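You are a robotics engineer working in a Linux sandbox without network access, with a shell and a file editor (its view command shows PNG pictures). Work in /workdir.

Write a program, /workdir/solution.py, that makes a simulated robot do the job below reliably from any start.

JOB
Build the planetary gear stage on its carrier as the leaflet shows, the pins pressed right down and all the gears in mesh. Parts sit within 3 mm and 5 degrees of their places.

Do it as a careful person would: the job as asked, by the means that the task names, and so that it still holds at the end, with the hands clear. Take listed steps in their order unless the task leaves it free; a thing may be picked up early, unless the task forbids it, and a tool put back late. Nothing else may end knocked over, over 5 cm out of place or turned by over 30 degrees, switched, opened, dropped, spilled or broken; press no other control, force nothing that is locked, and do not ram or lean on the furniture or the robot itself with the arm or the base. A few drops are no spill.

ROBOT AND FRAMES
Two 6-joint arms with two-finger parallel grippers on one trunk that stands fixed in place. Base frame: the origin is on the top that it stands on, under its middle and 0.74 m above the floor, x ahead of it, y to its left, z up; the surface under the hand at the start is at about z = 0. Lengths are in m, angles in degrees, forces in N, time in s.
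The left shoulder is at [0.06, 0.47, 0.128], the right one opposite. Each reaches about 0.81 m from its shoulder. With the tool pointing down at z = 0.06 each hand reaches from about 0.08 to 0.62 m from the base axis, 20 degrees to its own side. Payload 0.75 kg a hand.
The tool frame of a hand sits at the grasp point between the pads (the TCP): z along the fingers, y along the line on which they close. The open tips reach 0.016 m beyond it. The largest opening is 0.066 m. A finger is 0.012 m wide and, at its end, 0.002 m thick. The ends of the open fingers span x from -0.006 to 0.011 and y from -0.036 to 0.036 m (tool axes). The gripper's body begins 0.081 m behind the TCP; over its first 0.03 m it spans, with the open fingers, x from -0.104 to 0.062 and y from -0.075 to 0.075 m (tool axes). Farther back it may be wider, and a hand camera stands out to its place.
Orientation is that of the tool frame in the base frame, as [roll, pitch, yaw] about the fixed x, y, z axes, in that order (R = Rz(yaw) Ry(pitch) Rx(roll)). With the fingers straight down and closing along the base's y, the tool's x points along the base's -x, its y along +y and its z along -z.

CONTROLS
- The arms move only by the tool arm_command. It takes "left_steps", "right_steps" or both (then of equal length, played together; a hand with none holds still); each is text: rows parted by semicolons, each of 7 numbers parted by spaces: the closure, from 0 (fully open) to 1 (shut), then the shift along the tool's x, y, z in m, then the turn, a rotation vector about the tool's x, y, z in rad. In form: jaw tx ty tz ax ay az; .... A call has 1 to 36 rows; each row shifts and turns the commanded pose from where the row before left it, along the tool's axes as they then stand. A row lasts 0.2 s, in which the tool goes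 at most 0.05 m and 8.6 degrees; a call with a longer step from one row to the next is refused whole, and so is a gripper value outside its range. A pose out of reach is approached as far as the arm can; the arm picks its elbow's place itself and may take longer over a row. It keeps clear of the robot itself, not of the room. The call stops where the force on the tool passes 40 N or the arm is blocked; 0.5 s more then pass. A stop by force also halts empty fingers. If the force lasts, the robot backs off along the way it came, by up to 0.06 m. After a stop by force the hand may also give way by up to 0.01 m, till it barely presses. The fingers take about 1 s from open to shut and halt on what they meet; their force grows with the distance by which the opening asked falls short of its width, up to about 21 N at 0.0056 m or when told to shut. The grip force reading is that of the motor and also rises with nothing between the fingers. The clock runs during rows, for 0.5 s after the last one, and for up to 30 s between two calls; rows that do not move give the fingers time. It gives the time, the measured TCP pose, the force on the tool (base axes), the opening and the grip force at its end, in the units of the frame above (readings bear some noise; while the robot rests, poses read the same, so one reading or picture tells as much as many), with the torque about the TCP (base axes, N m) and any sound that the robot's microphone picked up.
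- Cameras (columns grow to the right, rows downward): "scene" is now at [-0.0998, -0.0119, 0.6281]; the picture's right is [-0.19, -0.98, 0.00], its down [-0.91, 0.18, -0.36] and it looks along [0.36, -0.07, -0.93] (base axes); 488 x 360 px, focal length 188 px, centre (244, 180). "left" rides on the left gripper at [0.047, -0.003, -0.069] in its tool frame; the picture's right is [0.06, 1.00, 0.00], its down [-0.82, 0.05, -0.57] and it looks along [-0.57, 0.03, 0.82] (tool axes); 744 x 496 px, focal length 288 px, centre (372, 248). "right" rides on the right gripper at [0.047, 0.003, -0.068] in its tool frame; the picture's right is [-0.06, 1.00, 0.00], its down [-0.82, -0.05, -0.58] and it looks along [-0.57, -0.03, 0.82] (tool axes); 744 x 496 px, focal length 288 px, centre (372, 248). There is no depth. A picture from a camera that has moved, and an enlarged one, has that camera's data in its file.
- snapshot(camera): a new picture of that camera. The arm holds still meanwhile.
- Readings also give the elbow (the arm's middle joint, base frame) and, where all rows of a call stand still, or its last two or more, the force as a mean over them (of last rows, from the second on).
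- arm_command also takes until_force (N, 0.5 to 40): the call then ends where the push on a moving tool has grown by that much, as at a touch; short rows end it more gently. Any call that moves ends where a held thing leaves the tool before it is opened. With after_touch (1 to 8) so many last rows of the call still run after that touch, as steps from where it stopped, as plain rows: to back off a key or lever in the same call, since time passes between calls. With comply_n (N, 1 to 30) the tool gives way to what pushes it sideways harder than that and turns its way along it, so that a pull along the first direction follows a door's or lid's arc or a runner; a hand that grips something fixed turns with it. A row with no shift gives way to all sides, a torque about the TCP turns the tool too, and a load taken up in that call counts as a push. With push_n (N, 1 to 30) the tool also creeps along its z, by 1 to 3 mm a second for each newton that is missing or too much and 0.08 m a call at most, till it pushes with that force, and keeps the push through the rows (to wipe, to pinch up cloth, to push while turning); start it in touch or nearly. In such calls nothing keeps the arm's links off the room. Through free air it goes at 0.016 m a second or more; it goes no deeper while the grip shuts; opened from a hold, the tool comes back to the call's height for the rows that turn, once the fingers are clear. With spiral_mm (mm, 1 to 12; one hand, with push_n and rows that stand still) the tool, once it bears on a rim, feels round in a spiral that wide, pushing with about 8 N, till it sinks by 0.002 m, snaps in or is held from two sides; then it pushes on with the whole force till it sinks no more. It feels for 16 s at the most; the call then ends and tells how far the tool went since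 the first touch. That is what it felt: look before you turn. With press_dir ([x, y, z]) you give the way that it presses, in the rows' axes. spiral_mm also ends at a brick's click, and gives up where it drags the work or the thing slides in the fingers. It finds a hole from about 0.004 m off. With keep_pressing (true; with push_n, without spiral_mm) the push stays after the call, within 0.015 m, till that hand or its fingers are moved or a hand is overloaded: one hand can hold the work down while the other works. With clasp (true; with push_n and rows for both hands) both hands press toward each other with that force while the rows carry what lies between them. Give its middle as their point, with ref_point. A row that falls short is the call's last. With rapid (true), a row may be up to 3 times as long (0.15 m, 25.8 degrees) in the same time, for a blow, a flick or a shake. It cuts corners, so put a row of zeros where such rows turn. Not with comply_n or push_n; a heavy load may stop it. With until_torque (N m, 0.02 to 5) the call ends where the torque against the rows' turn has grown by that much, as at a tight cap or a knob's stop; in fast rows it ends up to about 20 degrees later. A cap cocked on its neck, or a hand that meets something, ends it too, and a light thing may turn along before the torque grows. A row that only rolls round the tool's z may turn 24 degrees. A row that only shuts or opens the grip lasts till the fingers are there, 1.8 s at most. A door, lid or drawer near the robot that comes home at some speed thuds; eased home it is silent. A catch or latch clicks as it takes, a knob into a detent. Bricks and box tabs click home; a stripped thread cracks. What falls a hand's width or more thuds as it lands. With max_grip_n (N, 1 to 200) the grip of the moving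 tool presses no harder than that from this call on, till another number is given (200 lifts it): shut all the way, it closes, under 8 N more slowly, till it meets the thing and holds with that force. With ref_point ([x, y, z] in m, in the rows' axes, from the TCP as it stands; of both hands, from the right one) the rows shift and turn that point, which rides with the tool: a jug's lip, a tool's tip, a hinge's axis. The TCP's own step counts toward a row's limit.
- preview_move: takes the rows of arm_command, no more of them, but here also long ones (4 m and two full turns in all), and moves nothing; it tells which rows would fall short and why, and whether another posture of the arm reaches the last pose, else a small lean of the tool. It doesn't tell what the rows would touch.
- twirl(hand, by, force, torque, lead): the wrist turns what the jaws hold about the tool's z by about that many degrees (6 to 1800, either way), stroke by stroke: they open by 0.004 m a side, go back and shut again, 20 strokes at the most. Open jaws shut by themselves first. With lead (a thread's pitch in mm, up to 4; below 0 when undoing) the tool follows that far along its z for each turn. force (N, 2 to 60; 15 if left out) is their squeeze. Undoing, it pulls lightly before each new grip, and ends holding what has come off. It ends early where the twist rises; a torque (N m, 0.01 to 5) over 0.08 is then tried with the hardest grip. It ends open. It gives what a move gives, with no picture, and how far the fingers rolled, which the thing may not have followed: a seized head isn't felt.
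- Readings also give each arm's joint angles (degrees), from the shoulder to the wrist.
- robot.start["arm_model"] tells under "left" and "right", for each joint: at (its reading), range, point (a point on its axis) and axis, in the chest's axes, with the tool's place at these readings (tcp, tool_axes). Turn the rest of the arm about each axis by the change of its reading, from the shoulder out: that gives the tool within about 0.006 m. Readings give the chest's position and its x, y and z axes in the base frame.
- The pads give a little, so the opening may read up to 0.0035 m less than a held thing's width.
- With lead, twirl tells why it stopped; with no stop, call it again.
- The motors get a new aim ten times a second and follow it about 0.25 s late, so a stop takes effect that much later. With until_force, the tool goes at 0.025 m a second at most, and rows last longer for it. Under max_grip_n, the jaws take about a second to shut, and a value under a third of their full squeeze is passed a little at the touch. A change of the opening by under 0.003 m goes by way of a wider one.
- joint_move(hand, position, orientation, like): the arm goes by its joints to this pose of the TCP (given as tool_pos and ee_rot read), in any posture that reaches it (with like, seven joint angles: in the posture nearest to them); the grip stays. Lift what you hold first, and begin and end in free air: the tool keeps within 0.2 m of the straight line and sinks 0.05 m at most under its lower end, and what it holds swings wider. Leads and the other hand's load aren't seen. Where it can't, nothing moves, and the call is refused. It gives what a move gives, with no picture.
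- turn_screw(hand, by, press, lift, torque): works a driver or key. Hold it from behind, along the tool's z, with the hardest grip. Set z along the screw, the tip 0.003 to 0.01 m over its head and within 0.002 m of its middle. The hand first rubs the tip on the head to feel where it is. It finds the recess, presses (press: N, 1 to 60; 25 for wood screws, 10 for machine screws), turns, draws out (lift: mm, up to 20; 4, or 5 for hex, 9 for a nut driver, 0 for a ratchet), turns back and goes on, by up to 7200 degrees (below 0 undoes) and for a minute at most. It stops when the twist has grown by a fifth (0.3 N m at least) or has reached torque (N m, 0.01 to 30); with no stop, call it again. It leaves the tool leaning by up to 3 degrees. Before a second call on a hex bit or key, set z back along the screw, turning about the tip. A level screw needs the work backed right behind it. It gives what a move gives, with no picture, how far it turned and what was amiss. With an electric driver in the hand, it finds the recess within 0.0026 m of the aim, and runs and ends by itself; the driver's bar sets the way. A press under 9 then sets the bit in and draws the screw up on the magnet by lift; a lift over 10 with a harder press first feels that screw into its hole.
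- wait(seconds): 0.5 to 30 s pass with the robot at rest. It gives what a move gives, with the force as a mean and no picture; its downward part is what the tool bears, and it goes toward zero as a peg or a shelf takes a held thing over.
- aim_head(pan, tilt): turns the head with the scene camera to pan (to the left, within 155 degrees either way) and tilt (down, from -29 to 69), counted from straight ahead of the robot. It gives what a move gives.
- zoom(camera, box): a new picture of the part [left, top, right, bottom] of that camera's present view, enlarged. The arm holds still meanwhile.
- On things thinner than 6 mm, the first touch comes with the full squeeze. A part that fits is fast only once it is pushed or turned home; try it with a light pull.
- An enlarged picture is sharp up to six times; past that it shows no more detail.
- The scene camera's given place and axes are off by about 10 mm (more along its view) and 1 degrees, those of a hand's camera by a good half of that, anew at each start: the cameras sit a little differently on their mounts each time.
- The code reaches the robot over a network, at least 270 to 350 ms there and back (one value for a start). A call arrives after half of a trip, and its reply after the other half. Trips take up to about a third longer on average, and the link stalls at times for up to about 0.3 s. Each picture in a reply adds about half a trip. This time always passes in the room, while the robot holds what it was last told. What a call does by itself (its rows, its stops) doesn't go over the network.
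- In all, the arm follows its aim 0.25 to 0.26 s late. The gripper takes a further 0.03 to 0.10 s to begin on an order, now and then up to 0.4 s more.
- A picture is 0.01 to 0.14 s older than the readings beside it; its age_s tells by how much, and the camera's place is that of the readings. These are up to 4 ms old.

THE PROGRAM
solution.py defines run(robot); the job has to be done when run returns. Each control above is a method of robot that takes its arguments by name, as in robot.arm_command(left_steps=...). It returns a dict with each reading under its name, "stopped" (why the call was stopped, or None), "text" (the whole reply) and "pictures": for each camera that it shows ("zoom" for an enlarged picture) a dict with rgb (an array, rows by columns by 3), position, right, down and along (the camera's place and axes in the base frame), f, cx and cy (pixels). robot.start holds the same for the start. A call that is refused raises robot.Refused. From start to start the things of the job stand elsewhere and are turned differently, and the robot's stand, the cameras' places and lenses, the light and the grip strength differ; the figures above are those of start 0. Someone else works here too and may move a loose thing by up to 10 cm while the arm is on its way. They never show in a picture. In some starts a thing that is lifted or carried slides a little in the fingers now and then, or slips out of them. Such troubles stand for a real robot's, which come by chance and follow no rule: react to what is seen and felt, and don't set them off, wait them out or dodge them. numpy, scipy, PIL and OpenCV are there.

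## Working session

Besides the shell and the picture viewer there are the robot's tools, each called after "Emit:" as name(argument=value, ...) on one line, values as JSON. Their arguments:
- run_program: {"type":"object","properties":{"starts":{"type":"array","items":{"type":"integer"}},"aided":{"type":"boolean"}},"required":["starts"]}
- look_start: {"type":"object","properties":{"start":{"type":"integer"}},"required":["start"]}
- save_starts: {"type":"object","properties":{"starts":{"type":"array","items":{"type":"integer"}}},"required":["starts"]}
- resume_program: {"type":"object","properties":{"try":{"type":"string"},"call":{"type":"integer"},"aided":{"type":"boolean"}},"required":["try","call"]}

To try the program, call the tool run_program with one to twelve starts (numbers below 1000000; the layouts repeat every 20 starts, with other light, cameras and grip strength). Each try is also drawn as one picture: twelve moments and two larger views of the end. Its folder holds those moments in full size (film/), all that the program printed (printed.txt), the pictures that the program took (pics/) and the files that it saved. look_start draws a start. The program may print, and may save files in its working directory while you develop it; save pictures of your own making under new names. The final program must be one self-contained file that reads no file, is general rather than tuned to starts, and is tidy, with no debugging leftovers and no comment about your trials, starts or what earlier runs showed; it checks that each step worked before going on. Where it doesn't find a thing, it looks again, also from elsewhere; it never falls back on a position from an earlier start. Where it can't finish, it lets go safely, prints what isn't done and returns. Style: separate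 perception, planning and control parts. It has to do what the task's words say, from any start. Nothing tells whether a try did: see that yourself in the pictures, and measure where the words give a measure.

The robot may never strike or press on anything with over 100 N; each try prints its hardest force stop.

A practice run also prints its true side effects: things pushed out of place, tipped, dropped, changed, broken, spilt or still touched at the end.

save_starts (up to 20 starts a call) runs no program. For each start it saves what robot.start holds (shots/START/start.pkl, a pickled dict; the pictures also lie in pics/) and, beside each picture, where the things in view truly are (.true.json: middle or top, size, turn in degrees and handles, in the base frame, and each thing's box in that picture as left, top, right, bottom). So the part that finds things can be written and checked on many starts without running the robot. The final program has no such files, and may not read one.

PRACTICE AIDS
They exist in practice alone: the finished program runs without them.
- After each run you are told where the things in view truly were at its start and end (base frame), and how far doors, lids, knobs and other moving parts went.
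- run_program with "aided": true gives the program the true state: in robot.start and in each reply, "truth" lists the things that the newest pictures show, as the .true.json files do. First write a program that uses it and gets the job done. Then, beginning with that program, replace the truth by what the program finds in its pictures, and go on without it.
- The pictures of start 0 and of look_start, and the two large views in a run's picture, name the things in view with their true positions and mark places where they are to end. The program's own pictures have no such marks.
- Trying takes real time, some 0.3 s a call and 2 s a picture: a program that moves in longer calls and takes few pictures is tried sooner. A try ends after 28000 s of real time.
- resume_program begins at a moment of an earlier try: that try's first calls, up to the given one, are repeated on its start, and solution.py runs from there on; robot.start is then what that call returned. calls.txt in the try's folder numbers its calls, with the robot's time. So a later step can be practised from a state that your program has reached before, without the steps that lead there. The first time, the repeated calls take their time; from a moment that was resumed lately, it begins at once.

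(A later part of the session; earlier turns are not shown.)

```bash
cd /workdir; cat src/f_plan.py src/g_linkage.py
```

```text
# ======================================================================================
# Planning: the order of the job, grasps, viewpoints and routes
# ======================================================================================

# Balls round the gripper's rail, its cameras, its body and the wrist: centre and radius in the hand's frame.
GRIPPER = np.array([(0, y, -92, 16) for y in (-60, -30, 0, 30, 60)] + [(32, y, -90, 16) for y in (-32, 32)]
                   + [(47, 0, -80, 16), (-80, 0, -125, 28), (-45, 0, -125, 28), (0, 0, -130, 36), (0, 0, -200, 40)]) * MM
YAWS = np.arange(0, 360, 7.5) * DEG
TILTS = np.array([0, 10, -10, 20, -20, 30, -30]) * DEG


def stage_plan(fixture):
    """The kinds of parts in the leaflet's order, each with its place."""
    plan = [(kind, station) for kind in (PIN, BUSH, PLANET) for station in STATIONS]
    plan += [(kind, np.zeros(3)) for kind in (RING, SUN, PLATE)]
    return [(kind, fixture @ pose(spot + UP * kind.seat)) for kind, spot in plan]


def grasp(kind, yaw, tilt):
    """The hand's pose in the frame of a part that it holds."""
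    pad = pose((0, kind.wall, kind.grip + FINGERTIP[2] - PAD[2]), about_y(math.pi + tilt))
    return upright(0, 0, 0, yaw) @ pad @ pose(-PAD)


def hand_balls(width, kind=None, grip=None):
    """Balls that stand for the hand with its fingers this far apart, and for a part that it holds."""
    balls = [GRIPPER]
    for z in (18, 12, 5, -5, -17, -35, -60):
        corners = finger_corners(width, z * MM).reshape(-1, 3)
        points = np.r_[corners, (corners[[0, 1, 4, 5]] + corners[[2, 3, 6, 7]]) / 2]
        balls.append(np.c_[points, np.full(len(points), (0.5 + 0.05 * (18 - z)) * MM)])
    if kind is not None:
        rim = [kind.radius * heading(a) + UP * z for a in np.arange(0, 360, 15) * DEG for z in (0, kind.height)]
        balls.append(np.c_[carry(grip, rim), np.zeros(len(rim))])
    return np.vstack(balls)


def clearance(balls, solids):
    """The least gap between each set of balls (sets x balls x 4) and the placed solids."""
    flat = balls.reshape(-1, 4)
    gaps = np.min([shape.distance(carry(inverse(T), flat[:, :3])) for shape, T in solids], 0) - flat[:, 3]
    return gaps.reshape(balls.shape[:2]).min(1)


def placed(balls, poses):
    return np.array([np.c_[carry(T, balls[:, :3]), balls[:, 3]] for T in poses])


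class Planner:
    def __init__(self, bench):
        self.bench = bench

    def room(self, arm, joints, poses, balls, without=None):
        """Gaps to the things and the bench top, and to the robot itself, at each of the hand's poses."""
        hand = placed(balls, poses)
        things = np.minimum(clearance(hand, self.bench.things(without)), (hand[..., 2] - hand[..., 3]).min(1))
        chains = [arm.linkage.chain(q) for q in joints]
        forearm = np.array([np.c_[np.linspace(points[2], points[3], 6), [35 * MM] * 6] for _, points, _ in chains])
        as_read = placed(GRIPPER, [T for T, _, _ in chains])
        return things, clearance(np.concatenate([hand, forearm, as_read], 1), [(STAND, pose())])

    def costs(self, arm, poses, width, lift, without=None, overlap=0.0):
        """How ill each pose of the hand suits, when it has to be reached from lift above."""
        costs = np.full(len(poses), np.inf)
        low = np.array([arm.calibration.joints(T, 1) for T in poses])
        high = np.array([arm.calibration.joints(raised(T, lift), 1) for T in poses])
        good = [k for k in range(len(poses)) if arm.linkage.allows(low[k]) and arm.linkage.allows(high[k])]
        if good:
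            q, poses = low[good], [poses[k] for k in good]
            things, stand = self.room(arm, q, poses, hand_balls(width), without)
            stand = np.minimum(stand, self.room(arm, high[good], [raised(T, lift) for T in poses], GRIPPER)[1])
            stretch = np.maximum(55 * DEG - np.minimum(q[:, 2], high[good, 2]), 0) / (12 * DEG)
            cramp = np.maximum(20 * DEG - np.minimum(q - arm.linkage.LOW, arm.linkage.HIGH - q).min(1), 0) / (7 * DEG)
            cost = (np.maximum(4 * MM - things, 0) / (1.5 * MM)) ** 2 + (np.maximum(20 * MM - stand, 0) / (8 * MM)) ** 2
            cost += stretch ** 2 + cramp ** 2 + (q[:, 3] / (45 * DEG)) ** 2 + (q[:, 5] / (120 * DEG)) ** 2
            costs[good] = np.where(np.minimum(things, stand) > -overlap, cost, np.inf)
        return costs

    def choose_grasp(self, arms, parts, home):
        """The arm, the part and the grasp that suit both the pick and the place best."""
        kind, best = parts[0].kind, (np.inf, None, None, None)
        for tilt in TILTS:
            leaning = (abs(tilt) / (10 * DEG)) ** 1.5
            grasps = [grasp(kind, yaw, tilt) for yaw in YAWS]
            for arm in arms if leaning < best[0] else ():
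                homes = self.costs(arm, [home @ G for G in grasps], kind.width + 6 * MM, kind.hover)
                homes = np.tile(homes.reshape(3, -1).min(0), 3) if kind.period else homes.min()
                for part in parts if leaning + np.min(homes) < best[0] else ():
                    costs = leaning + homes + self.costs(arm, [part.T @ G for G in grasps], kind.opening, 0.06, part)
                    costs += 4 * np.linalg.norm((part.T[:3, 3] - arm.linkage.shoulder)[:2])
                    if costs.min() < best[0]:
                        best = (costs.min(), arm, part, grasps[costs.argmin()])
        return best[1:]

    def choose_place(self, arm, home):
        """The pose of the hand that suits best for bringing its part home."""
        kind = arm.part.kind
        turns = np.arange(3) * kind.period if kind.period else YAWS
        poses = [home @ upright(0, 0, 0, turn) @ inverse(arm.grip) for turn in turns]
        costs = self.costs(arm, poses, kind.width + 6 * MM, kind.hover, overlap=4 * MM)
        return poses[costs.argmin()] if np.isfinite(costs.min()) else None

    def viewpoint(self, arm, target, height, turn=0.0):
        """A pose from which the hand's camera shows the target, turned about so much from the arm's line."""
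        line = bearing(target - arm.linkage.shoulder)
        choices = [(yaw, tilt) for yaw in np.arange(-90, 91, 15) * DEG for tilt in TILTS[::2]]
        poses = [pose(target, about_z(line + yaw) @ about_y(math.pi + tilt)) @ pose((0.3 * height, 0, -height))
                 for yaw, tilt in choices]
        costs = self.costs(arm, poses, WIDEST, 0.0)
        costs += [((yaw - turn) / (30 * DEG)) ** 2 + (tilt / (15 * DEG)) ** 2 for yaw, tilt in choices]
        return poses[costs.argmin()] if np.isfinite(costs.min()) else None

    def route(self, arm, goal, margin):
        """Joint readings that take the hand up, across at the lowest clear height, and down to the goal.

        On the way across the arm may tuck itself in, and swerve away from the robot's stand.
        """
        balls = hand_balls(arm.width) if arm.part is None else hand_balls(arm.width, arm.part.kind, arm.grip)
        ends = [arm.hand, goal]
        options = itertools.product(np.arange(0, 0.3, 0.015), (0, 0.05, 0.1, 0.16), (0, 0.04, 0.09))
        for rise, tuck, swerve in sorted(options, key=lambda option: np.dot(option, (1, 0.5, 0.5))):
            height = min(T[2, 3] for T in ends) + rise
            tops = [raised(T, max(height - T[2, 3], 0)) for T in ends]
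            outs = [(T[:3, 3] - arm.linkage.shoulder) * [1, 1, 0] for T in tops]
            shifts = [[swerve, 0, 0] - unit(out) * np.clip(np.linalg.norm(out) - 0.25, 0, tuck) for out in outs]
            between = [nudged(T, np.r_[shift, 0, 0, 0]) for T, shift in zip(tops, shifts)]
            stops = [arm.calibration.joints(T, 2) for T in (tops[0], *between, tops[1])]
            if not all(map(arm.linkage.allows, stops)):
                continue
            across = [q for a, b in zip(stops, stops[1:]) for q in arm.swing(a, b)] or stops[-1:]
            things, stand = self.room(arm, across, [arm.calibration.hand(q) for q in across], balls)
            if things.min() > margin and stand.min() > min(stand[0], stand[-1], 12 * MM) - 2 * MM:
                return arm.line(tops[0]) + across + arm.line(goal, start=tops[1])
        return None


# ======================================================================================
# Control: the arm's linkage and its calibration
# ======================================================================================

class Linkage:
    """Waist, shoulder, elbow, forearm roll, wrist pitch and wrist roll, with the elbow up."""

    UPPER_ARM = np.array([0.0596, 0.0, 0.300])
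    FOREARM, HAND = 0.300, 0.1997
    LOW = np.array([-170, -100, 16, -100, -95, -170]) * DEG
    HIGH = np.array([170, 67, 170, 100, 122, 170]) * DEG

    def __init__(self, shoulder):
        self.shoulder = np.array(shoulder, float)

    def chain(self, q):
        """The tool's pose, and a point and the axis of each joint."""
        waist = about_z(q[0])
        forearm = waist @ about_y(q[1] + q[2])
        rolled = forearm @ about_z(q[3])
        tool = rolled @ about_y(q[4]) @ about_z(q[5])
        elbow = self.shoulder + waist @ about_y(q[1]) @ self.UPPER_ARM
        wrist = elbow + self.FOREARM * forearm[:, 2]
        points = np.array([self.shoulder, self.shoulder, elbow, wrist, wrist, wrist])
        axes = np.array([UP, waist[:, 1], waist[:, 1], forearm[:, 2], rolled[:, 1], tool[:, 2]])
        return pose(wrist + self.HAND * tool[:, 2], tool), points, axes

    def forward(self, q):
        return self.chain(q)[0]

    def jacobian(self, q, point):
        _, points, axes = self.chain(q)
        return np.c_[np.cross(axes, point - points), axes].T

    def joints(self, T):
        """Joint angles for a tool pose; a pose out of reach gives the stretched arm."""
        wrist = T[:3, 3] - self.HAND * T[:3, 2] - self.shoulder
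        out, upper = math.hypot(wrist[0], wrist[1]), np.linalg.norm(self.UPPER_ARM)
        bend = math.acos(np.clip((wrist @ wrist - upper ** 2 - self.FOREARM ** 2) / (2 * upper * self.FOREARM), -1, 1))
        rise = math.atan2(out, wrist[2]) - math.atan2(self.FOREARM * math.sin(bend), upper + self.FOREARM * math.cos(bend))
        crank = math.atan2(self.UPPER_ARM[0], self.UPPER_ARM[2])
        R = (about_z(bearing(wrist)) @ about_y(rise + bend)).T @ T[:3, :3]
        return np.array([bearing(wrist), rise - crank, bend + crank, bearing(R[:, 2]),
                         math.acos(np.clip(R[2, 2], -1, 1)), math.atan2(R[2, 1], -R[2, 0])])

    def allows(self, q):
        return bool((q > self.LOW).all() and (q < self.HIGH).all())

    def load(self, q):
        """The torque of the arm's own weight on each joint."""
        T, points, axes = self.chain(q)
        elbow, wrist = points[2], points[3]
        masses = [(1, 0.8, (self.shoulder + elbow) / 2), (2, 0.35, elbow + 0.35 * (wrist - elbow)),
                  (3, 0.45, elbow + 0.8 * (wrist - elbow)), (4, 0.15, wrist + 0.04 * T[:3, 2]),
                  (5, 0.6, wrist + 0.1 * T[:3, 2] - 0.01 * T[:3, 0])]
        torque = np.zeros(6)
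        for last, mass, centre in masses:
            lever = centre - points[:last + 1]
            torque[:last + 1] += 9.81 * mass * (lever[:, 0] * axes[:last + 1, 1] - lever[:, 1] * axes[:last + 1, 0])
        return torque


class Calibration:
    """Where a hand truly is at given joint readings, learnt from its camera's views of the fixture.

    Its values are the joints' offsets, the give of shoulder and elbow under load, the shift of the
    arm's base, and the shift and turn of the hand on the wrist.
    """

    USUAL = np.r_[np.zeros(6), -0.03 * DEG, -0.2 * DEG, np.zeros(9)]
    DEVIATION = np.r_[[2.5 * DEG] * 6, 0.05 * DEG, 0.15 * DEG, [2 * MM] * 3, [1.5 * MM] * 3, [0.5 * DEG] * 3]
    NOISE = spread(0.4 * MM, 0.15 * DEG)

    def __init__(self, linkage):
        self.linkage = linkage
        self.values, self.covariance = self.USUAL.copy(), np.diag(self.DEVIATION ** 2)
        self.sightings = []
        self.latest = None          # joints of the latest sighting, and what the model missed there

    def model(self, q, load):
        """The hand's pose, and its change with the values."""
        bent = q + self.values[:6]
        bent[1:3] += self.values[6:8] * load[1:3]
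        flange, points, axes = self.linkage.chain(bent)
        T = flange @ nudged(pose(), self.values[11:])
        joints = np.c_[np.cross(axes, T[:3, 3] - points), axes].T
        T[:3, 3] += self.values[8:11]
        return T, np.c_[joints, joints[:, 1:3] * load[1:3], np.eye(6, 3), np.kron(np.eye(2), flange[:3, :3])]

    def hand(self, q):
        T = self.model(q, self.linkage.load(q))[0]
        if self.latest is None:
            return T
        there, missed = self.latest
        return nudged(T, missed * math.exp(-np.sum(((q - there)[:5] / (20 * DEG)) ** 2)))

    def doubt(self, q):
        slopes = self.model(q, self.linkage.load(q))[1]
        return slopes @ self.covariance @ slopes.T + self.NOISE

    def joints(self, T, rounds=3):
        """The joint readings at which the hand is at T."""
        aim = T
        for _ in range(rounds):
            q = self.linkage.joints(aim)
            aim = nudged(self.linkage.forward(q), difference(T, self.hand(q)))
        return self.linkage.joints(aim)

    def learn(self, q, T, covariance, lasting=True):
        """Takes in a sighting of the hand; one made under load holds only until the next."""
        load = self.linkage.load(q)
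        if lasting:
            self.sightings.append((q, load, T, np.linalg.inv(covariance + self.NOISE)))
            for _ in range(3):
                self._improve()
        self.latest = (q, difference(T, self.model(q, load)[0]))

    def _improve(self):
        information = np.diag(self.DEVIATION ** -2.0)
        pull = information @ (self.USUAL - self.values)
        for q, load, seen, weight in self.sightings:
            T, slopes = self.model(q, load)
            error = difference(seen, T)
            if len(self.sightings) > 3:
                weight = weight / (1 + error @ weight @ error / 30)
            information = information + slopes.T @ weight @ slopes
            pull = pull + slopes.T @ weight @ error
        self.covariance = np.linalg.inv(information)
        self.values = self.values + self.covariance @ pull
```

```bash
cd /workdir; cat src/h_arm.py src/i_skills.py src/j_main.py
```

```text
# ======================================================================================
# Control: moving a soft arm whose joints stick
# ======================================================================================

class Trouble(Exception):
    """A step didn't work out."""


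class Arm:
    """One arm, moved by its joints. Poses of the hand are true ones, by the arm's calibration.

    A joint moves only once its command leads it by more than its friction takes up, so the arm
    keeps track of each joint's lead, and turns it round at once where the joint is to turn round.
    """

    SAG = np.array([0, -0.17, -0.15, 0, 0, 0]) * DEG                  # per N m of load
    FRICTION = np.array([0.19, 0.26, 0.08, 0.19, 0.21, 0.18]) * DEG
    FRICTION_PER_LOAD = np.array([0, 0.07, 0.08, 0, 0, 0]) * DEG
    STIFFNESS = np.array([200.0, 140, 100, 30, 37, 10])             # N m / rad
    ROW_SHIFT, ROW_TURN, ROWS = 0.045, 8 * DEG, 36

    def __init__(self, robot, name):
        self.robot, self.name = robot, name
        shoulder = np.array(robot.start["arm_model"][name]["point"][1]) + robot.start["chest position"]
        self.linkage = Linkage(shoulder)
        self.calibration = Calibration(self.linkage)
        self.lead, self.closure = np.zeros(6), 0.0
        self.heard = ""
        self.part = self.grip = None        # the held part, and its pose in the hand
        self._read(robot.start)
        self.first_view = View(robot.start["pictures"][name])
        self.reported_mount = inverse(self.linkage.forward(self.q)) @ self.first_view.reported
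        self.mount = self.reported_mount

    def _read(self, reply):
        rotation = Rotation.from_euler("xyz", reply[self.name + "_ee_rot"], degrees=True).as_matrix()
        self.q = self.linkage.joints(pose(reply[self.name + "_tool_pos"], rotation))
        self.width, self.force = reply[self.name + "_gripper_width"], np.array(reply[self.name + "_force"])

    @property
    def hand(self):
        return self.calibration.hand(self.q)

    @property
    def camera(self):
        return self.hand @ self.mount

    def _friction(self, q):
        return self.FRICTION + self.FRICTION_PER_LOAD * np.abs(self.linkage.load(q))

    def _balance(self, q):
        """The command that holds the arm at q with no help from friction."""
        return q + self.SAG * self.linkage.load(q)

    def _rows(self, commands):
        rows = []
        for a, b in zip(commands, commands[1:]):
            step = difference(self.linkage.forward(b), self.linkage.forward(a))
            parts = int(1.1 * max(np.linalg.norm(step[:3]) / self.ROW_SHIFT, np.linalg.norm(step[3:]) / self.ROW_TURN)) + 1
            poses = [self.linkage.forward(a + (b - a) * k / parts) for k in range(parts + 1)]
            for step in (inverse(A) @ B for A, B in zip(poses, poses[1:])):
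                rows.append(" ".join(f"{value:.6f}" for value in (self.closure, *step[:3, 3], *rotvec(step))))
        return rows

    def _send(self, commands):
        """Plays joint commands from the present one on; tells whether all were played."""
        rows = self._rows([self._balance(self.q) + self.lead] + list(commands))
        calls = -(-len(rows) // self.ROWS)
        for k in range(calls):
            steps = "; ".join(rows[k * len(rows) // calls:(k + 1) * len(rows) // calls])
            reply = self.robot.arm_command(**{self.name + "_steps": steps})
            self._read(reply)
            self.heard += str(reply.get("heard", ""))
            if reply["stopped"] or any("out of reach" in key for key in reply):
                self.lead = -self.SAG * self.linkage.load(self.q)
                return False
        self.lead = commands[-1] - self._balance(self.q)
        return True

    def follow(self, path, push=None):
        """Goes through joint readings, a row for each; push holds the force to bear down with at each."""
        if not len(path):
            return True
        commands, start, way = [], self.q, np.zeros(6)
        for k, (before, q) in enumerate(zip([start] + list(path), path)):
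            way = np.clip(way + (q - before) / self._friction(q) * 2, -1, 1)
            commands.append(self._balance(q) + way * self._friction(q))
            if push is not None:
                point = PAD if self.part is None else self.grip[:3, 3]
                commands[-1] -= push[k] * self.linkage.jacobian(q, carry(self.linkage.forward(q), point))[2] / self.STIFFNESS
        if not self._send(commands + commands[-1:]):
            return False
        if push is None:
            friction = self._friction(self.q)
            due = np.where(np.abs(way) > 0.99, way * friction, np.clip(self.lead, -friction, friction))
            self.lead += (0.6 if np.abs(self.q - start).max() > 5 * DEG else 0.35) * (due - self.lead)
        return True

    def line(self, T, pace=0.02, start=None):
        """Joint readings along the straight line to T, with a gentle start and end."""
        start = self.hand if start is None else start
        step = difference(T, start)
        length = max(np.linalg.norm(step[:3]), np.linalg.norm(step[3:]) / (250 * DEG))
        count = math.ceil(1.5 * length / pace - 1e-3)
        return [self.calibration.joints(nudged(start, step * ease((k + 1) / count))) for k in range(count)]

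    def swing(self, a, b):
        """Joint readings on the even way from a to b."""
        count = math.ceil((np.abs(b - a) / (np.array([3, 3, 3, 4, 4, 5]) * DEG)).max() - 0.05)
        return [a + (b - a) * ease((k + 1) / count) for k in range(count)]

    def move(self, T, pace=0.02):
        return self.follow(self.line(T, pace))

    def set_fingers(self, width):
        self.closure = float(np.clip(1 - width / WIDEST, 0, 1))
        return self._send([self._balance(self.q) + self.lead] * 2)

    def miss(self, T, point):
        """What is left between hand and T, at a point of the hand, once the shoulder alone has levelled them.

        Also gives the turn of the shoulder that this takes, and the joints' effect on the point.
        """
        q = self.q.copy()
        for _ in range(3):
            hand = self.calibration.hand(q)
            slopes = self.linkage.jacobian(q, carry(self.linkage.forward(q), point))
            error = np.r_[carry(T, point) - carry(hand, point), rotvec(T @ inverse(hand))]
            q[1] += error[2] / slopes[2, 1]
        return error, q[1] - self.q[1], slopes

    def poise(self, T, point, height, tolerance, spin=1.0 * DEG, tries=8):
        """Comes to rest some height over T, so that lowering the shoulder alone brings a point home.

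        Large errors go to the whole arm; small ones go to the wrist, which moves more finely.
        """
        for left in range(tries, -1, -1):
            error, turn, slopes = self.miss(T, point)
            rise = -turn * slopes[2, 1] - height
            off, tilt = np.linalg.norm(error[:2]), np.linalg.norm(error[3:5])
            height_suits = -max(0.4 * height, 1 * MM) < rise < max(height, 1 * MM)
            if off < tolerance and tilt < 0.8 * DEG and abs(error[5]) < spin and height_suits:
                return True
            if not left:
                break
            step = np.zeros(6)
            weights = np.r_[[1 / (0.1 * MM)] * 3, [1 / DEG] * 2, 1 / spin]
            step[[1, 3, 4, 5]] = np.linalg.lstsq(slopes[:, [1, 3, 4, 5]] * weights[:, None], error * weights, rcond=None)[0]
            if np.linalg.norm((error - slopes @ step)[3:5]) > 0.6 * DEG:
                step = np.linalg.solve(slopes, error)
            step[1] = 0 if height_suits and not step[2] else step[1] + turn + height / slopes[2, 1]
            step[np.abs(step) < np.array([0.03, 0, 0.03, 0.3 * tolerance / 0.2 / DEG, 0.3 * tolerance / 0.2 / DEG, 0.2]) * DEG] = 0
            if not self.follow([self.q + step]):
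                return False
        return False

    def dip(self, T, point):
        """Lowers a point of the hand to its height at T by the shoulder alone."""
        turn = self.miss(T, point)[1]
        shares = (0.25, 0.45, 0.6, 0.72, 0.82, 0.91, 1)
        return self.follow([self.q + np.eye(6)[1] * turn * share for share in shares], np.zeros(len(shares)))

    def lower(self, T, force=0.0):
        """Goes slowly down to T, and bears on it with a force."""
        path = self.line(T, 0.005) + [self.calibration.joints(T)]
        return self.follow(path, force * np.linspace(0, 1, len(path)) ** 2)

    def wriggle(self, T, centre, force, shift, turn):
        """Bears down on T while the hand circles, and turns to and fro about the vertical through centre."""
        path = []
        for share in np.linspace(0, 1, 20):
            size, phase = math.sin(math.pi * share) ** 0.5 if share < 1 else 0, 4 * math.pi * share
            about = pose(centre + size * shift * heading(phase), about_z(turn * math.sin(2 * math.pi * share)))
            path.append(self.calibration.joints(about @ pose(-centre) @ T))
        return self.follow(path, np.full(len(path), force))

    def look(self, box=None):
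        """A picture of the hand's camera, or of a box in it; the joint readings are brought up to date."""
        reply = self.robot.snapshot(camera=self.name) if box is None else self.robot.zoom(camera=self.name, box=box)
        view = View(next(iter(reply["pictures"].values())))
        command = self._balance(self.q) + self.lead
        self.q = self.linkage.joints(view.reported @ inverse(self.reported_mount))
        self.lead = command - self._balance(self.q)
        return view


# ======================================================================================
# Control: the steps of the job
# ======================================================================================

class Worker:
    """One arm with its camera, and what it can do."""

    def __init__(self, robot, name, bench, planner):
        self.arm = Arm(robot, name)
        self.eye = Eye(self.arm, bench)
        self.bench, self.planner = bench, planner
        self.parked = False

    def _rest_pose(self, turn):
        return pose(self.arm.linkage.shoulder * [1, 1, 0] + 0.3 * heading(turn) + 0.33 * UP,
                    about_z(turn) @ about_y(math.pi))

    def park(self):
        """Takes the arm up and out of the head camera's view."""
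        arm = self.arm
        if not self.parked:
            if arm.hand[2, 3] < 0.2:
                self.travel(self._rest_pose(arm.q[0]))
            stops = [arm.q] + [arm.linkage.joints(self._rest_pose(turn)) for turn in (arm.q[0], 0)]
            arm.follow([q for a, b in zip(stops, stops[1:]) for q in arm.swing(a, b)])
            self.parked = True

    def travel(self, goal, margin=15 * MM):
        self.parked = False
        routes = () if goal is None else (self.planner.route(self.arm, goal, gap) for gap in (margin, 4 * MM))
        route = next((route for route in routes if route is not None), None)
        if route is None:
            raise Trouble(f"the {self.arm.name} arm finds no clear way")
        if not self.arm.follow(route):
            raise Trouble(f"the {self.arm.name} arm was stopped on its way")

    def calibrate(self):
        """Learns the camera's mount from the fingers, and the joints' errors from views of the fixture."""
        arm, eye = self.arm, self.eye
        eye.find_mount(arm.first_view)
        for height, turn in ((0.17, 0), (0.12, 40), (0.12, -40), (0.15, 20), (0.2, -20)):
            self.travel(self.planner.viewpoint(arm, carry(self.bench.fixture, UP * 26 * MM), height, turn * DEG), 40 * MM)
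            eye.look()
            eye.locate_hand(self.bench.stage())
            if len(arm.calibration.sightings) >= 3:
                return
        raise Trouble(f"the {arm.name} hand's camera doesn't find the fixture")

    def _sight(self, part, shift):
        """Finds where a loose part is, as this arm has to reach for it."""
        self.eye.look()
        if part.rest != "bench":
            self.eye.locate_hand(self.bench.store() if part.rest == "rack" else self.bench.stage(),
                                 doubt=spread(1 * MM, 0.3 * DEG))
        fit = self.eye.find(part, 1 * MM if part.rest == "rack" else shift, 0.5 * MM if part.rest == "rack" else 3 * MM)
        if fit.score < 0.42:
            self.bench.loose.remove(part)
            raise Trouble(f"the {part.kind.name} isn't where it was")
        part.T = levelled(fit.T, part.kind.height / 2)

    def holds(self):
        """Whether the fingers are shut on their part."""
        arm = self.arm
        return arm.part is not None and arm.part.kind.width - 5 * MM < arm.width < arm.part.kind.width + 3 * MM

    def pick(self, part, grasp):
        arm, kind = self.arm, part.kind
        arm.set_fingers(kind.opening)
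        self.travel(raised(part.T @ grasp, 0.06))
        self._sight(part, 6 * MM)
        if not arm.move(raised(part.T @ grasp, 6 * MM)):
            raise Trouble(f"the hand was stopped on its way to the {kind.name}")
        self._sight(part, 2 * MM)
        arm.poise(part.T @ grasp, PAD, 0, 1.2 * MM, 2 * DEG, tries=4)
        arm.part, arm.grip = part, inverse(arm.hand) @ part.T
        arm.grip[1, 3] = inverse(grasp)[1, 3]
        self.bench.loose.remove(part)
        arm.set_fingers(0)
        if not (self.holds() and arm.move(raised(arm.hand, 25 * MM), 0.008) and self.holds()):
            raise Trouble(f"the {kind.name} wasn't picked up")

    def _sight_work(self, landmarks, lasting):
        """Brings the poses of hand and held part up to date from a close view."""
        arm, eye, kind = self.arm, self.eye, self.arm.part.kind
        eye.look(carry(arm.hand @ arm.grip, np.zeros(3)), 1.0 if kind.wall else 1.6)
        fit = eye.find_held()
        if fit.score < 0.45:
            raise Trouble(f"the {kind.name} isn't seen in the hand")
        arm.grip = fit.T
        if not eye.locate_hand(landmarks, lasting):
            raise Trouble(f"the place for the {kind.name} isn't seen")

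    def _seated(self, home):
        """The hand's pose that has the held part at home, turned as little as may be."""
        arm, period = self.arm, self.arm.part.kind.period
        turn = bearing((inverse(home) @ levelled(arm.hand @ arm.grip))[:3, 0])
        return home @ upright(0, 0, 0, round(turn / period) * period if period else turn) @ inverse(arm.grip)

    def _aim(self, home, landmarks):
        """Poises the held part over its first guide; gives the hand's pose for the seated part."""
        arm, kind = self.arm, self.arm.part.kind
        spin = 1 * DEG if kind.period else 3 * DEG
        for k in range(5):
            self._sight_work(landmarks, lasting=k < 2)
            seated, foot = self._seated(home), arm.grip[:3, 3]
            entry = raised(seated, kind.gates[0] - 1 * MM)
            if k and arm.poise(entry, foot, 4 * MM, (0.8 + 0.15 * k) * MM, 1.5 * spin, tries=0):
                break
            arm.poise(entry, foot, 4 * MM, 0.7 * MM, spin, tries=4)
        return seated

    def _short_of(self, seated):
        foot = self.arm.grip[:3, 3]
        return carry(self.arm.hand, foot)[2] - carry(seated, foot)[2]

    def _work_down(self, seated, height):
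        """Wriggles the part until it is no more than this height over its seat; tells whether it is."""
        arm = self.arm
        for force, shift in ((2.5, 1.5 * MM), (3.5, 2.5 * MM)):
            if self.holds() and self._short_of(seated) > height:
                arm.wriggle(raised(seated, self._short_of(seated) - 1 * MM), carry(seated, arm.grip[:3, 3]),
                            force, shift, arm.part.kind.play)
        return self.holds() and self._short_of(seated) <= height

    def _feed(self, seated):
        """Feels the part into one guide after the other, never far beyond where it can stop."""
        arm, gates = self.arm, self.arm.part.kind.gates
        for gate in gates:
            if gate == gates[0]:
                arm.dip(raised(seated, gate - 6 * MM), arm.grip[:3, 3])
            elif self._short_of(seated) > gate - 4 * MM:
                arm.lower(raised(seated, gate - 6 * MM))
            if not self._work_down(seated, gate - 3 * MM):
                return False
        arm.lower(seated, 3.0)
        self._work_down(seated, 2 * MM)
        return self.holds() and self._short_of(seated) < gates[-1] - 5 * MM

    def place(self, home, landmarks):
        arm, kind = self.arm, self.arm.part.kind
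        goal = self.planner.choose_place(arm, home)
        self.travel(None if goal is None else raised(goal, kind.hover), 10 * MM)
        for _ in range(4):
            seated = self._aim(home, landmarks)
            arm.heard = ""
            if self._feed(seated):
                break
            if not self.holds():
                raise Trouble(f"the {kind.name} slipped out of the fingers")
            arm.move(raised(seated, kind.gates[0] + 6 * MM), 0.008)
        else:
            raise Trouble(f"the {kind.name} doesn't go down")
        if kind is PIN and arm.part.rest == "stage" and "snap" not in arm.heard:
            arm.wriggle(seated, home[:3, 3], 7.0, 1 * MM, 5 * DEG)

    def release(self):
        """Lets go of the part and rises until the fingertips are over it."""
        arm, kind = self.arm, self.arm.part.kind
        arm.follow([arm.q])
        arm.set_fingers(kind.width + 6 * MM)
        part, arm.part = arm.part, None
        part.T = arm.hand @ arm.grip
        arm.move(raised(arm.hand, max(kind.hover, kind.height + 12 * MM) - kind.grip), 0.008)
        return part

    def inspect(self, part, home):
        """Looks at a part that was let go in the stage; tells whether it sits in its place."""
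        self.arm.set_fingers(min(part.kind.opening + 10 * MM, WIDEST))
        self.eye.look(home[:3, 3], 1.0 if part.kind.wall else 1.6)
        self.eye.locate_hand(self.bench.stage(), lasting=False)
        part.T = home
        fit = self.eye.find(part, 0.3 * MM, 3 * MM, 2 * DEG)
        part.T = fit.T
        off = carry(inverse(home) @ fit.T, UP * part.kind.height / 2) - UP * part.kind.height / 2
        return fit.score > 0.42 and np.linalg.norm(off) < 2.5 * MM and lean(fit.T) < 4 * DEG

    def press(self, pin):
        """Presses a pin down with the shut fingertips until it snaps."""
        arm = self.arm
        top = carry(pin.T, UP * pin.kind.height)
        touch = pose(top, arm.hand[:3, :3]) @ pose(-FINGERTIP)
        arm.move(raised(touch, 8 * MM), 0.008)
        arm.set_fingers(0)
        arm.poise(touch, FINGERTIP, 3 * MM, 1.0 * MM, 5 * DEG, tries=4)
        arm.dip(raised(touch, -2 * MM), FINGERTIP)
        for force in (8.0, 14.0, 20.0):
            if "snap" not in arm.heard:
                touch = raised(touch, carry(arm.hand, FINGERTIP)[2] - carry(touch, FINGERTIP)[2])
                arm.follow([arm.calibration.joints(touch)] * 6, force * np.array([0.5, 0.7, 0.9, 1, 1, 1]))
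        arm.follow([arm.q])
        arm.move(raised(arm.hand, 12 * MM), 0.008)


class Job:
    def __init__(self, robot):
        self.robot, self.bench = robot, Bench()
        self.planner = Planner(self.bench)
        self.workers = [Worker(robot, name, self.bench, self.planner) for name in ("left", "right")]

    def overview(self):
        """The bench in enlarged pictures of the head camera, with both arms out of the way."""
        for worker in self.workers:
            worker.park()
        self.robot.aim_head(pan=0, tilt=69)
        whole = View(self.robot.snapshot(camera="scene")["pictures"]["scene"])
        corners = whole.pixels(carry(inverse(whole.reported), [(x, y, 0) for x in BENCH_AREA[:, 0] for y in BENCH_AREA[:, 1]]))
        low, high = np.maximum(corners.min(0), 2), np.minimum(corners.max(0), whole.size - 2)
        xs, ys = np.linspace(low[0], high[0], 4).astype(int).tolist(), np.linspace(low[1], high[1], 3).astype(int).tolist()
        boxes = [[left - 2, top - 2, right + 2, bottom + 2] for left, right in zip(xs, xs[1:]) for top, bottom in zip(ys, ys[1:])]
        return Overview(View(stitch([self.robot.zoom(camera="scene", box=box)["pictures"]["zoom"] for box in boxes])))

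    def take_turn(self, worker):
        """Makes room for an arm; tells whether it had to be calibrated first."""
        for other in self.workers:
            if other is not worker:
                other.park()
        if len(worker.arm.calibration.sightings) >= 3:
            return False
        worker.calibrate()
        return True

    def fetch(self, kind, home):
        """Has one of the arms pick up a part of this kind."""
        if not any(part.kind is kind for part in self.bench.loose):
            self.bench.survey(self.overview())
        parts = [part for part in self.bench.loose if part.kind is kind]
        parts = [part for part in parts if part.rest == "stage"] or parts
        if not parts:
            raise Trouble(f"no loose {kind.name} is found")
        arm, part, grasp = self.planner.choose_grasp([w.arm for w in self.workers], parts, home)
        if arm is None:
            raise Trouble(f"neither arm can take a {kind.name} to its place")
        worker = next(w for w in self.workers if w.arm is arm)
        if self.take_turn(worker):
            return self.fetch(kind, home)
        worker.pick(part, grasp)
        return worker

    def install(self, kind, home):
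        worker = next((w for w in self.workers if w.holds()), None) or self.fetch(kind, home)
        worker.arm.part.rest = "stage"
        worker.place(home, self.bench.stage())
        part = worker.release()
        seated = worker.inspect(part, home)
        if kind is PIN and not (seated and "snap" in worker.arm.heard):
            worker.press(part)
            seated = worker.inspect(part, home)
        if not seated:
            self.bench.loose.append(part)
            raise Trouble(f"the {kind.name} doesn't sit in its place")
        part.T = home
        self.bench.built.append(part)

    def recover(self):
        """After trouble: an arm that has lost its part opens, and the bench is looked over anew."""
        if any(worker.holds() for worker in self.workers):
            return
        for worker in self.workers:
            if worker.arm.part is not None:
                worker.arm.set_fingers(worker.arm.width + 10 * MM)
                worker.arm.part = None
        self.bench.survey(self.overview())

    def step(self, kind, home):
        for _ in range(4):
            try:
                return self.install(kind, home)
            except Trouble as trouble:
                print(f"Trying again: {trouble}.")
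                self.recover()
        raise Trouble(f"the {kind.name} couldn't be fitted")
```

```bash
cd /workdir; cat dev/trace.py dev/x1.py dev/ba2.py dev/ed.py dev/build.py dev/t_fing.py dev/dry.py dev/lib.py; ls runs; ls runs/013* | head -40
```

```text
import pickle,time,traceback,functools
LOG=[];FITS=[];CALLS=[];STATE={'clock':0,'pic':0,'truth':None}
np.set_printoptions(precision=2,suppress=True,linewidth=220)
def log(*a):
    LOG.append('%6.1f c%d p%d '%(STATE['clock'],len(CALLS),STATE['pic'])+' '.join(str(x) for x in a))
def mmdeg(d): return np.r_[d[:3]*1e3,d[3:]/DEG]
SHAPES={id(k.shape):k.name for k in(PIN,BUSH,PLANET,RING,SUN,PLATE)};SHAPES.update({id(FIXTURE):'fixture',id(RACK):'rack',id(STAND):'stand'})
class Spy:
    def __init__(s,r): s.r=r;s.start=r.start;s.Refused=r.Refused
    def __getattr__(s,n):
        def f(**k):
            rep=getattr(s.r,n)(**k)
            STATE['clock']=rep.get('clock',STATE['clock'])
            if rep.get('pictures'): STATE['pic']+=1
            if rep.get('truth'): STATE['truth']=rep['truth']
            CALLS.append((n,k,{a:b for a,b in rep.items() if a!='pictures'}))
            if rep.get('stopped'): log('STOPPED',rep['stopped'])
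            for w in('heard','left the tool','short'):
                if w in rep.get('text',''): log('TEXT',[l[:160] for l in rep['text'].split('\n') if w in l][:2]);break
            return rep
        return f
_fit=fit_shapes
def _pack(s): return SHAPES.get(id(s)) or dict(s.__dict__)
_View=View.__init__
VIEWS=[]
def _vi(self,p):
    _View(self,p);self.n=len(VIEWS);VIEWS.append({k:(cv2.imencode('.png',np.ascontiguousarray(self.rgb))[1] if k=='rgb' else p[k]) for k in('rgb','position','right','down','along','f','cx','cy')})
View.__init__=_vi
def fit_shapes(views,camera,members,guess,covariance,blockers=(),**k):
    f=_fit(views,camera,members,guess,covariance,blockers,**k)
    if views[0].size[0]<1100 or _pack(members[0][0])=='stand':
        FITS.append(dict(view=views[0].n,camera=camera,members=[(_pack(s),T) for s,T in members],guess=guess,cov=covariance,blockers=[(_pack(s),T,m) for s,T,m in blockers],k=k,T=f.T,score=f.score,count=f.count))
        n=_pack(members[0][0])
        log('  fit#%d v%d'%(len(FITS)-1,views[0].n),n if isinstance(n,str) else 'fingers','%.2f n%d'%(f.score,f.count),mmdeg(difference(f.T,guess)))
    return f
def traced(cls,name,after=None,before=None):
    old=getattr(cls,name)
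    def f(self,*a,**k):
        if before: log(name,before(self,*a,**k))
        try: r=old(self,*a,**k)
        except Trouble as t: log(name,'TROUBLE',t);raise
        if after: log(name,'->',after(self,r,*a,**k))
        return r
    setattr(cls,name,f)
def _poise(s,r,T,point,height,*a,**k):
    e,turn,sl=s.miss(T,point);return r,mmdeg(e),'h %.1f'%(-turn*sl[2,1]*1e3),k
traced(Arm,'poise',_poise)
traced(Arm,'set_fingers',lambda s,r,w,**k:'%.1f -> %.1f'%(w*1e3,s.width*1e3))
traced(Arm,'lower',lambda s,r,T,*a:(r,mmdeg(difference(s.hand,T)),s.force))
traced(Arm,'dip',lambda s,r,T,*a:(r,mmdeg(difference(s.hand,T)),s.force))
traced(Worker,'inspect',lambda s,r,p,home:(r,mmdeg(difference(p.T,home))))
traced(Worker,'press',lambda s,r,p:s.arm.heard)
traced(Job,'install',None,lambda s,k,h:(k.name,h[:3,3]*1e3))
traced(Bench,'survey',lambda s,r,o:[(p.kind.name,(p.T[:2,3]*1e3).round().tolist()) for p in s.loose])
traced(Arm,'wriggle',lambda s,r,T,*a:(r,mmdeg(difference(s.hand,T)),s.force))
traced(Worker,'travel',lambda s,r,g,*a:(s.arm.name,mmdeg(difference(s.arm.hand,g)),'q',(s.arm.q/DEG).round(0)))
traced(Worker,'calibrate',lambda s,r:(s.arm.calibration.values[:8]/DEG,s.arm.calibration.values[8:14]*1e3,s.arm.calibration.values[14:]/DEG))
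traced(Worker,'pick',lambda s,r,*a:mmdeg(difference(s.arm.grip,inverse(a[1]))),lambda s,p,G:(s.arm.name,p.kind.name,p.T[:3,3]*1e3,'tilt %.0f'%(180-lean(G)/DEG)))
traced(Worker,'_sight_work',lambda s,r,*a,**k:('foot',(s.arm.hand@s.arm.grip)[:3,3]*1e3,'lean %.1f'%(lean(s.arm.hand@s.arm.grip)/DEG)))
MOVES=[]
_follow=Arm.follow
def _fo(s,path,push=None):
    q0,l0=s.q.copy(),s.lead.copy();r=_follow(s,path,push)
    MOVES.append(dict(arm=s.name,q0=q0,lead0=l0,path=np.array(path),push=push,q1=s.q.copy(),lead1=s.lead.copy(),call=len(CALLS),load=s.part and s.part.kind.name,ok=r));return r
Arm.follow=_fo
def truth_near(p,r=0.03):
    T=STATE['truth'] or []
    if isinstance(T,dict): T=T.get('things',[])
    return [(t['name'],t['centre'],t.get('tilt'),t.get('foot_top_z')) for t in T if np.linalg.norm(np.array(t['centre'][:2])-p[:2])<r]
def dump():
    open('log.txt','w').write('\n'.join(LOG)+'\n')
    pickle.dump(dict(fits=FITS,views=VIEWS,calls=CALLS,moves=MOVES),open('trace.pkl','wb'))

KINDS={k.name:k for k in(PIN,BUSH,PLANET,RING,SUN,PLATE)}
def save_state(job,n):
    b=job.bench;P=lambda p:p and (p.kind.name,p.T,p.rest)
    st=dict(n=n,call=len(CALLS),fixture=b.fixture,rack=b.rack,card=b.card.__dict__,loose=[P(p) for p in b.loose],built=[P(p) for p in b.built],workers=[])
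    for w in job.workers:
        a=w.arm;fv=a.first_view
        st['workers'].append(dict(parked=w.parked,arm={k:getattr(a,k) for k in('q','width','force','lead','closure','mount','reported_mount','grip')},part=P(a.part),cal={k:v for k,v in a.calibration.__dict__.items() if k!='linkage'}))
    st['start']={k:v for k,v in job.robot.start.items() if k!='truth'};st['start']['pictures']={k:dict(v) for k,v in st['start']['pictures'].items()}
    pickle.dump(st,open('ckpt%s.pkl'%n,'wb'));log('CKPT',n,'call',len(CALLS))
def load_state(robot,path):
    st=pickle.load(open(path,'rb'));spy=Spy(robot);spy.start=st['start'];job=Job(spy);b=job.bench
    P=lambda p:p and Part(KINDS[p[0]],p[1],p[2])
    b.fixture,b.rack,b.loose,b.built=st['fixture'],st['rack'],[P(p) for p in st['loose']],[P(p) for p in st['built']];b.card.__dict__.update(st['card'])
    for w,s in zip(job.workers,st['workers']):
        w.parked=s['parked'];w.arm.__dict__.update(s['arm']);w.arm.part=P(s['part']);w.arm.calibration.__dict__.update(s['cal'])
    return job,st['n']
def run(robot):
    t0=time.time();n=-1
    try:
        job=Job(Spy(robot))
        job.bench.survey(job.overview())
        for n,(kind,home) in enumerate(stage_plan(job.bench.fixture)):
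            save_state(job,n)
            job.step(kind,home)
            log('TRUTH',home[:3,3]*1e3,[t for t in truth_near(home[:3,3],0.015) if kind.name in t[0].replace('planet pin','pin')])
        for w in job.workers: w.park()
    except Exception: log(traceback.format_exc());print(n,LOG[-1][-150:])
    dump();print('real %.0f'%(time.time()-t0))
from ov import *
import ba as B
np.set_printoptions(precision=2,suppress=True,linewidth=220)
RUNS=['011_start1','011_start2','012_start1','012_start3','012_start4']
TR={}
def tr(r):
    if r not in TR: TR[r]=trace(r+'/../'+r)
    return TR[r]
def data(name,runs=RUNS,held=None,every=1):
    out=[]
    for r in runs:
        t=tr(r)
        for i,f in enumerate(t['fits']):
            if f['members'][0][0]==name and len(f['members'])==1 and isinstance(name,str):
                ish=abs(f['camera'][0,3]-0.047)<0.012 and f['camera'][2,3]<0
                if held is not None and ish!=held: continue
                m,b=unpack(f);T=f['T']@m[0][1]
                out.append(dict(v=[view(t,f['view'])],cam=f['camera'],T=T,G=T,blockers=b,id=(r,i),held=ish))
    return out[::every]
def show(D,sh,out='m',cols=3,size=620,blk=True):
    ims=[]
    for d in D:
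        v=d['v'][-1];im=draw(g,v,d['cam'],[(sh,d['T'])],d['blockers'] if blk else (),sc=3,crop=12)
        s=size/max(im.shape[:2]);ims.append(cv2.resize(im,None,fx=s,fy=s,interpolation=cv2.INTER_AREA))
    mont(ims,out=f'/workdir/pics/{out}.png',cols=cols)
def overlay(v,cam,placed,blockers=(),size=900,box=None,margin=12,col=(255,0,0)):
    back=inverse(cam)
    o=Outline(v,[(s,back@T) for s,T in placed],[(s,back@T,m) for s,T,m in blockers])
    if box is None:
        lo=np.maximum(o.pixels.min(0)-margin,0).astype(int);hi=np.minimum(o.pixels.max(0)+margin,v.size).astype(int)
    else: lo,hi=np.array(box[:2]),np.array(box[2:])
    sc=size/max(hi-lo);img=cv2.resize(v.rgb[lo[1]:hi[1],lo[0]:hi[0]],None,fx=sc,fy=sc,interpolation=cv2.INTER_CUBIC)
    for p,n in zip(o.pixels,o.normals):
        q=(p-lo+0.5)*sc-0.5;t=np.array([n[1],-n[0]])*2
        cv2.line(img,tuple(int(x*16) for x in q-t),tuple(int(x*16) for x in q+t),col,1,cv2.LINE_AA,4)
    return img
def show(D,sh,out='m',cols=3,size=620):
    mont([overlay(d['v'][-1],d['cam'],[(sh,d['T'])],d['blockers'],size) for d in D],out=f'/workdir/pics/{out}.png',cols=cols)
def fitview(r,i,**k):
    t=tr(r);f=t['fits'][i];m,b=unpack(f)
    return overlay(view(t,f['view']),f['camera'],[(s,f['T']@T) for s,T in m],b,**k)
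def edit(p,pairs):
    p='/workdir/'+p;s=open(p).read()
    for a,b in pairs:
        assert a in s,(p,a);s=s.replace(a,b)
    open(p,'w').write(s)
def swap(p,start,end,new):
    p='/workdir/'+p;s=open(p).read();a=s.index(start);b=s.index(end,a) if end else len(s)
    open(p,'w').write(s[:a]+new+s[b:])
import sys,glob
# usage: build.py [extra dev files...]; '-only a_,e_' restricts the src parts
args=sys.argv[1:]
parts=sorted(glob.glob('/workdir/src/*.py'))
if args and args[0]=='-only':
    parts=[p for p in parts if p.split('/')[-1][:2] in args[1].split(',')];args=args[2:]
open('/workdir/solution.py','w').write(''.join(open(p).read() for p in parts)+''.join('\n\n'+open(a).read() for a in args))
from lib import *
g=load('a_','b_','c_','e_');globals().update(g)
np.set_printoptions(precision=2,suppress=True,linewidth=200)
def tool(r,h): return pose(r[h+'_tool_pos'],Rotation.from_euler('xyz',r[h+'_ee_rot'],degrees=True).as_matrix())
E=[];t0=time.time()
for i in range(20):
    s=pickle.load(open(f'../shots/{i}/start.pkl','rb'))
    for h in('left','right'):
        v=View(s['pictures'][h]);M=inverse(tool(s,h))@v.reported
        sh=finger_shape(s[h+'_gripper_width'])
        f=fit_shapes([v],M,[(sh,pose())],pose(),spread(0.006,0.5*DEG),search=0.15,draws=6)
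        E.append(np.r_[difference(f.T,pose())*[1e3,1e3,1e3,57,57,57],f.score,f.count])
E=np.array(E);print(E.mean(0),E.std(0),E.min(0),time.time()-t0)
im=draw(g,v,M,[(sh,f.T)],sc=1)
yy,xx=np.mgrid[0:496,0:744];P=carry(inverse(f.T)@M,v.rays(np.c_[xx.ravel(),yy.ravel()])*0.3)
hid=sh.hides(P,(inverse(f.T)@M)[:3,3],0).reshape(496,744);im[hid]=im[hid]//2+[0,90,0]
mont([im],cols=1)
L=Linkage([0.06,-0.47,0.128])
for p in([0.14,0,0.12],[0.18,-0.27,0.12],[0.38,-0.44,0.27]):
    q=L.joints(pose(p,about_z(bearing(np.array(p)-L.shoulder))@about_y(math.pi)));print(np.degrees(q),L.load(q))
# kinematic dry run of the planner on the true layouts
from lib import *
import json
g=load('a_','b_','c_','d_','e_','f_','g_','h_','i_','j_');globals().update(g)
np.set_printoptions(precision=2,suppress=True,linewidth=220)
NAMES={'flanged bronze bush':BUSH,'planet gear':PLANET,'ring gear':RING,'carrier plate':PLATE}
def world(n,rng):
    class R: start=pickle.load(open(f'/workdir/shots/{n}/start.pkl','rb'));Refused=Exception
    job=Job(R);W=pickle.load(open('/workdir/dev/layouts.pkl','rb'))[n];b=job.bench
    b.fixture,b.rack=W['fixture'],W['rack'];b.card.__dict__.update(W['card']);b.loose=[Part({k.name:k for k in(PIN,BUSH,PLANET,RING,SUN,PLATE)}[k],T,r) for k,T,r in W['loose']]
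    for w in job.workers:
        a=w.arm;a.calibration.values[:6]=rng.normal(0,[1,1,1,1.5,2,3])*DEG;a.calibration.sightings=[0]*3
        def follow(path,push=None,a=a):
            if len(path): a.q=path[-1]
            return True
        a.follow=follow
    return job
if __name__=='__main__':
  for n in map(int,sys.argv[2:]) if sys.argv[2:] else range(20):
    rng=np.random.default_rng(n+100*int(sys.argv[1]));job=world(n,rng);line='%d:'%n;t0=time.time()
    try:
        for w in job.workers: w.park()
        for kind,home in stage_plan(job.bench.fixture):
            arm,part,G=job.planner.choose_grasp([w.arm for w in job.workers],[p for p in job.bench.loose if p.kind is kind],home)
            if arm is None: raise Trouble('no grasp '+kind.name)
            w=[w for w in job.workers if w.arm is arm][0];job.take_turn(w);arm.width=kind.opening
            w.travel(raised(part.T@G,0.06));c0=job.planner.costs(arm,[part.T@G],kind.opening,0.06,part)[0]
            arm.part,arm.grip=part,nudged(inverse(G),rng.normal(0,[1,0,1,10,20,10])*MM);job.bench.loose.remove(part);arm.width=kind.width;arm.move(raised(part.T@G,0.025))
            goal=job.planner.choose_place(arm,home)
            if goal is None: raise Trouble('no place '+kind.name)
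            c1=job.planner.costs(arm,[goal],kind.width+6*MM,kind.hover,overlap=4*MM)[0]
            w.travel(raised(goal,kind.hover),10*MM);arm.part=None;part.T=home;job.bench.built.append(part)
            line+=' %s%s%.0f(%.0f,%.0f)'%(kind.name[:3],arm.name[0].upper(),180-lean(G)/DEG,c0,c1)
        for w in job.workers: w.park()
    except Trouble as t: line+=' !!! %s'%t
    print(line,'%.0fs'%(time.time()-t0),flush=True)
import sys,pickle,glob,os,time
sys.path.insert(0,'/workdir/dev')
from mont import mont
def load(*names):
    g={}
    for n in names:
        f=glob.glob('/workdir/src/%s*.py'%n)[0]
        exec(compile(open(f).read(),f,'exec'),g)
    return g
def draw(g,view,camera,placed,blockers=(),sc=2,img=None,col=(255,0,0),crop=None):
    import cv2,numpy as np
    back=g['inverse'](camera)
    o=g['Outline'](view,[(s,back@T) for s,T in placed],[(s,back@T,m) for s,T,m in blockers])
    if img is None: img=cv2.resize(view.rgb,None,fx=sc,fy=sc,interpolation=cv2.INTER_CUBIC)
    for p,n in zip(o.pixels,o.normals):
        q=(p+0.5)*sc-0.5;t=np.array([n[1],-n[0]])*1.5
        cv2.line(img,tuple(int(v*16) for v in q-t),tuple(int(v*16) for v in q+t),col,1,cv2.LINE_AA,4)
    if crop is not None and len(o):
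        lo=np.maximum((o.pixels.min(0)-crop)*sc,0).astype(int);hi=((o.pixels.max(0)+crop)*sc).astype(int)
        return img[lo[1]:hi[1],lo[0]:hi[0]].copy()
    return img
002_start1
003_start1
004_start1
005_start1
005_start21
005_start41
006_start1
007_start1
008_start100
008_start101
008_start102
008_start103
008_start104
008_start105
008_start106
008_start107
008_start108
008_start109
009_start110
009_start111
009_start112
009_start113
009_start114
009_start115
009_start116
009_start117
009_start118
009_start119
010_start1
011_start1
011_start2
012_start1
012_start16
012_start3
012_start4
013_start16
013_start3
013_start5
013_start6
runs/013_start16:
calls.txt
ckpt0.pkl
ckpt1.pkl
ckpt10.pkl
ckpt11.pkl
ckpt2.pkl
ckpt3.pkl
ckpt4.pkl
ckpt5.pkl
ckpt6.pkl
ckpt7.pkl
ckpt8.pkl
ckpt9.pkl
film
film.png
log.txt
pics
printed.txt
solution.py
trace.pkl

runs/013_start3:
calls.txt
ckpt0.pkl
ckpt1.pkl
ckpt2.pkl
ckpt3.pkl
film
film.png
log.txt
pics
printed.txt
solution.py
trace.pkl

runs/013_start5:
calls.txt
ckpt0.pkl
ckpt1.pkl
```

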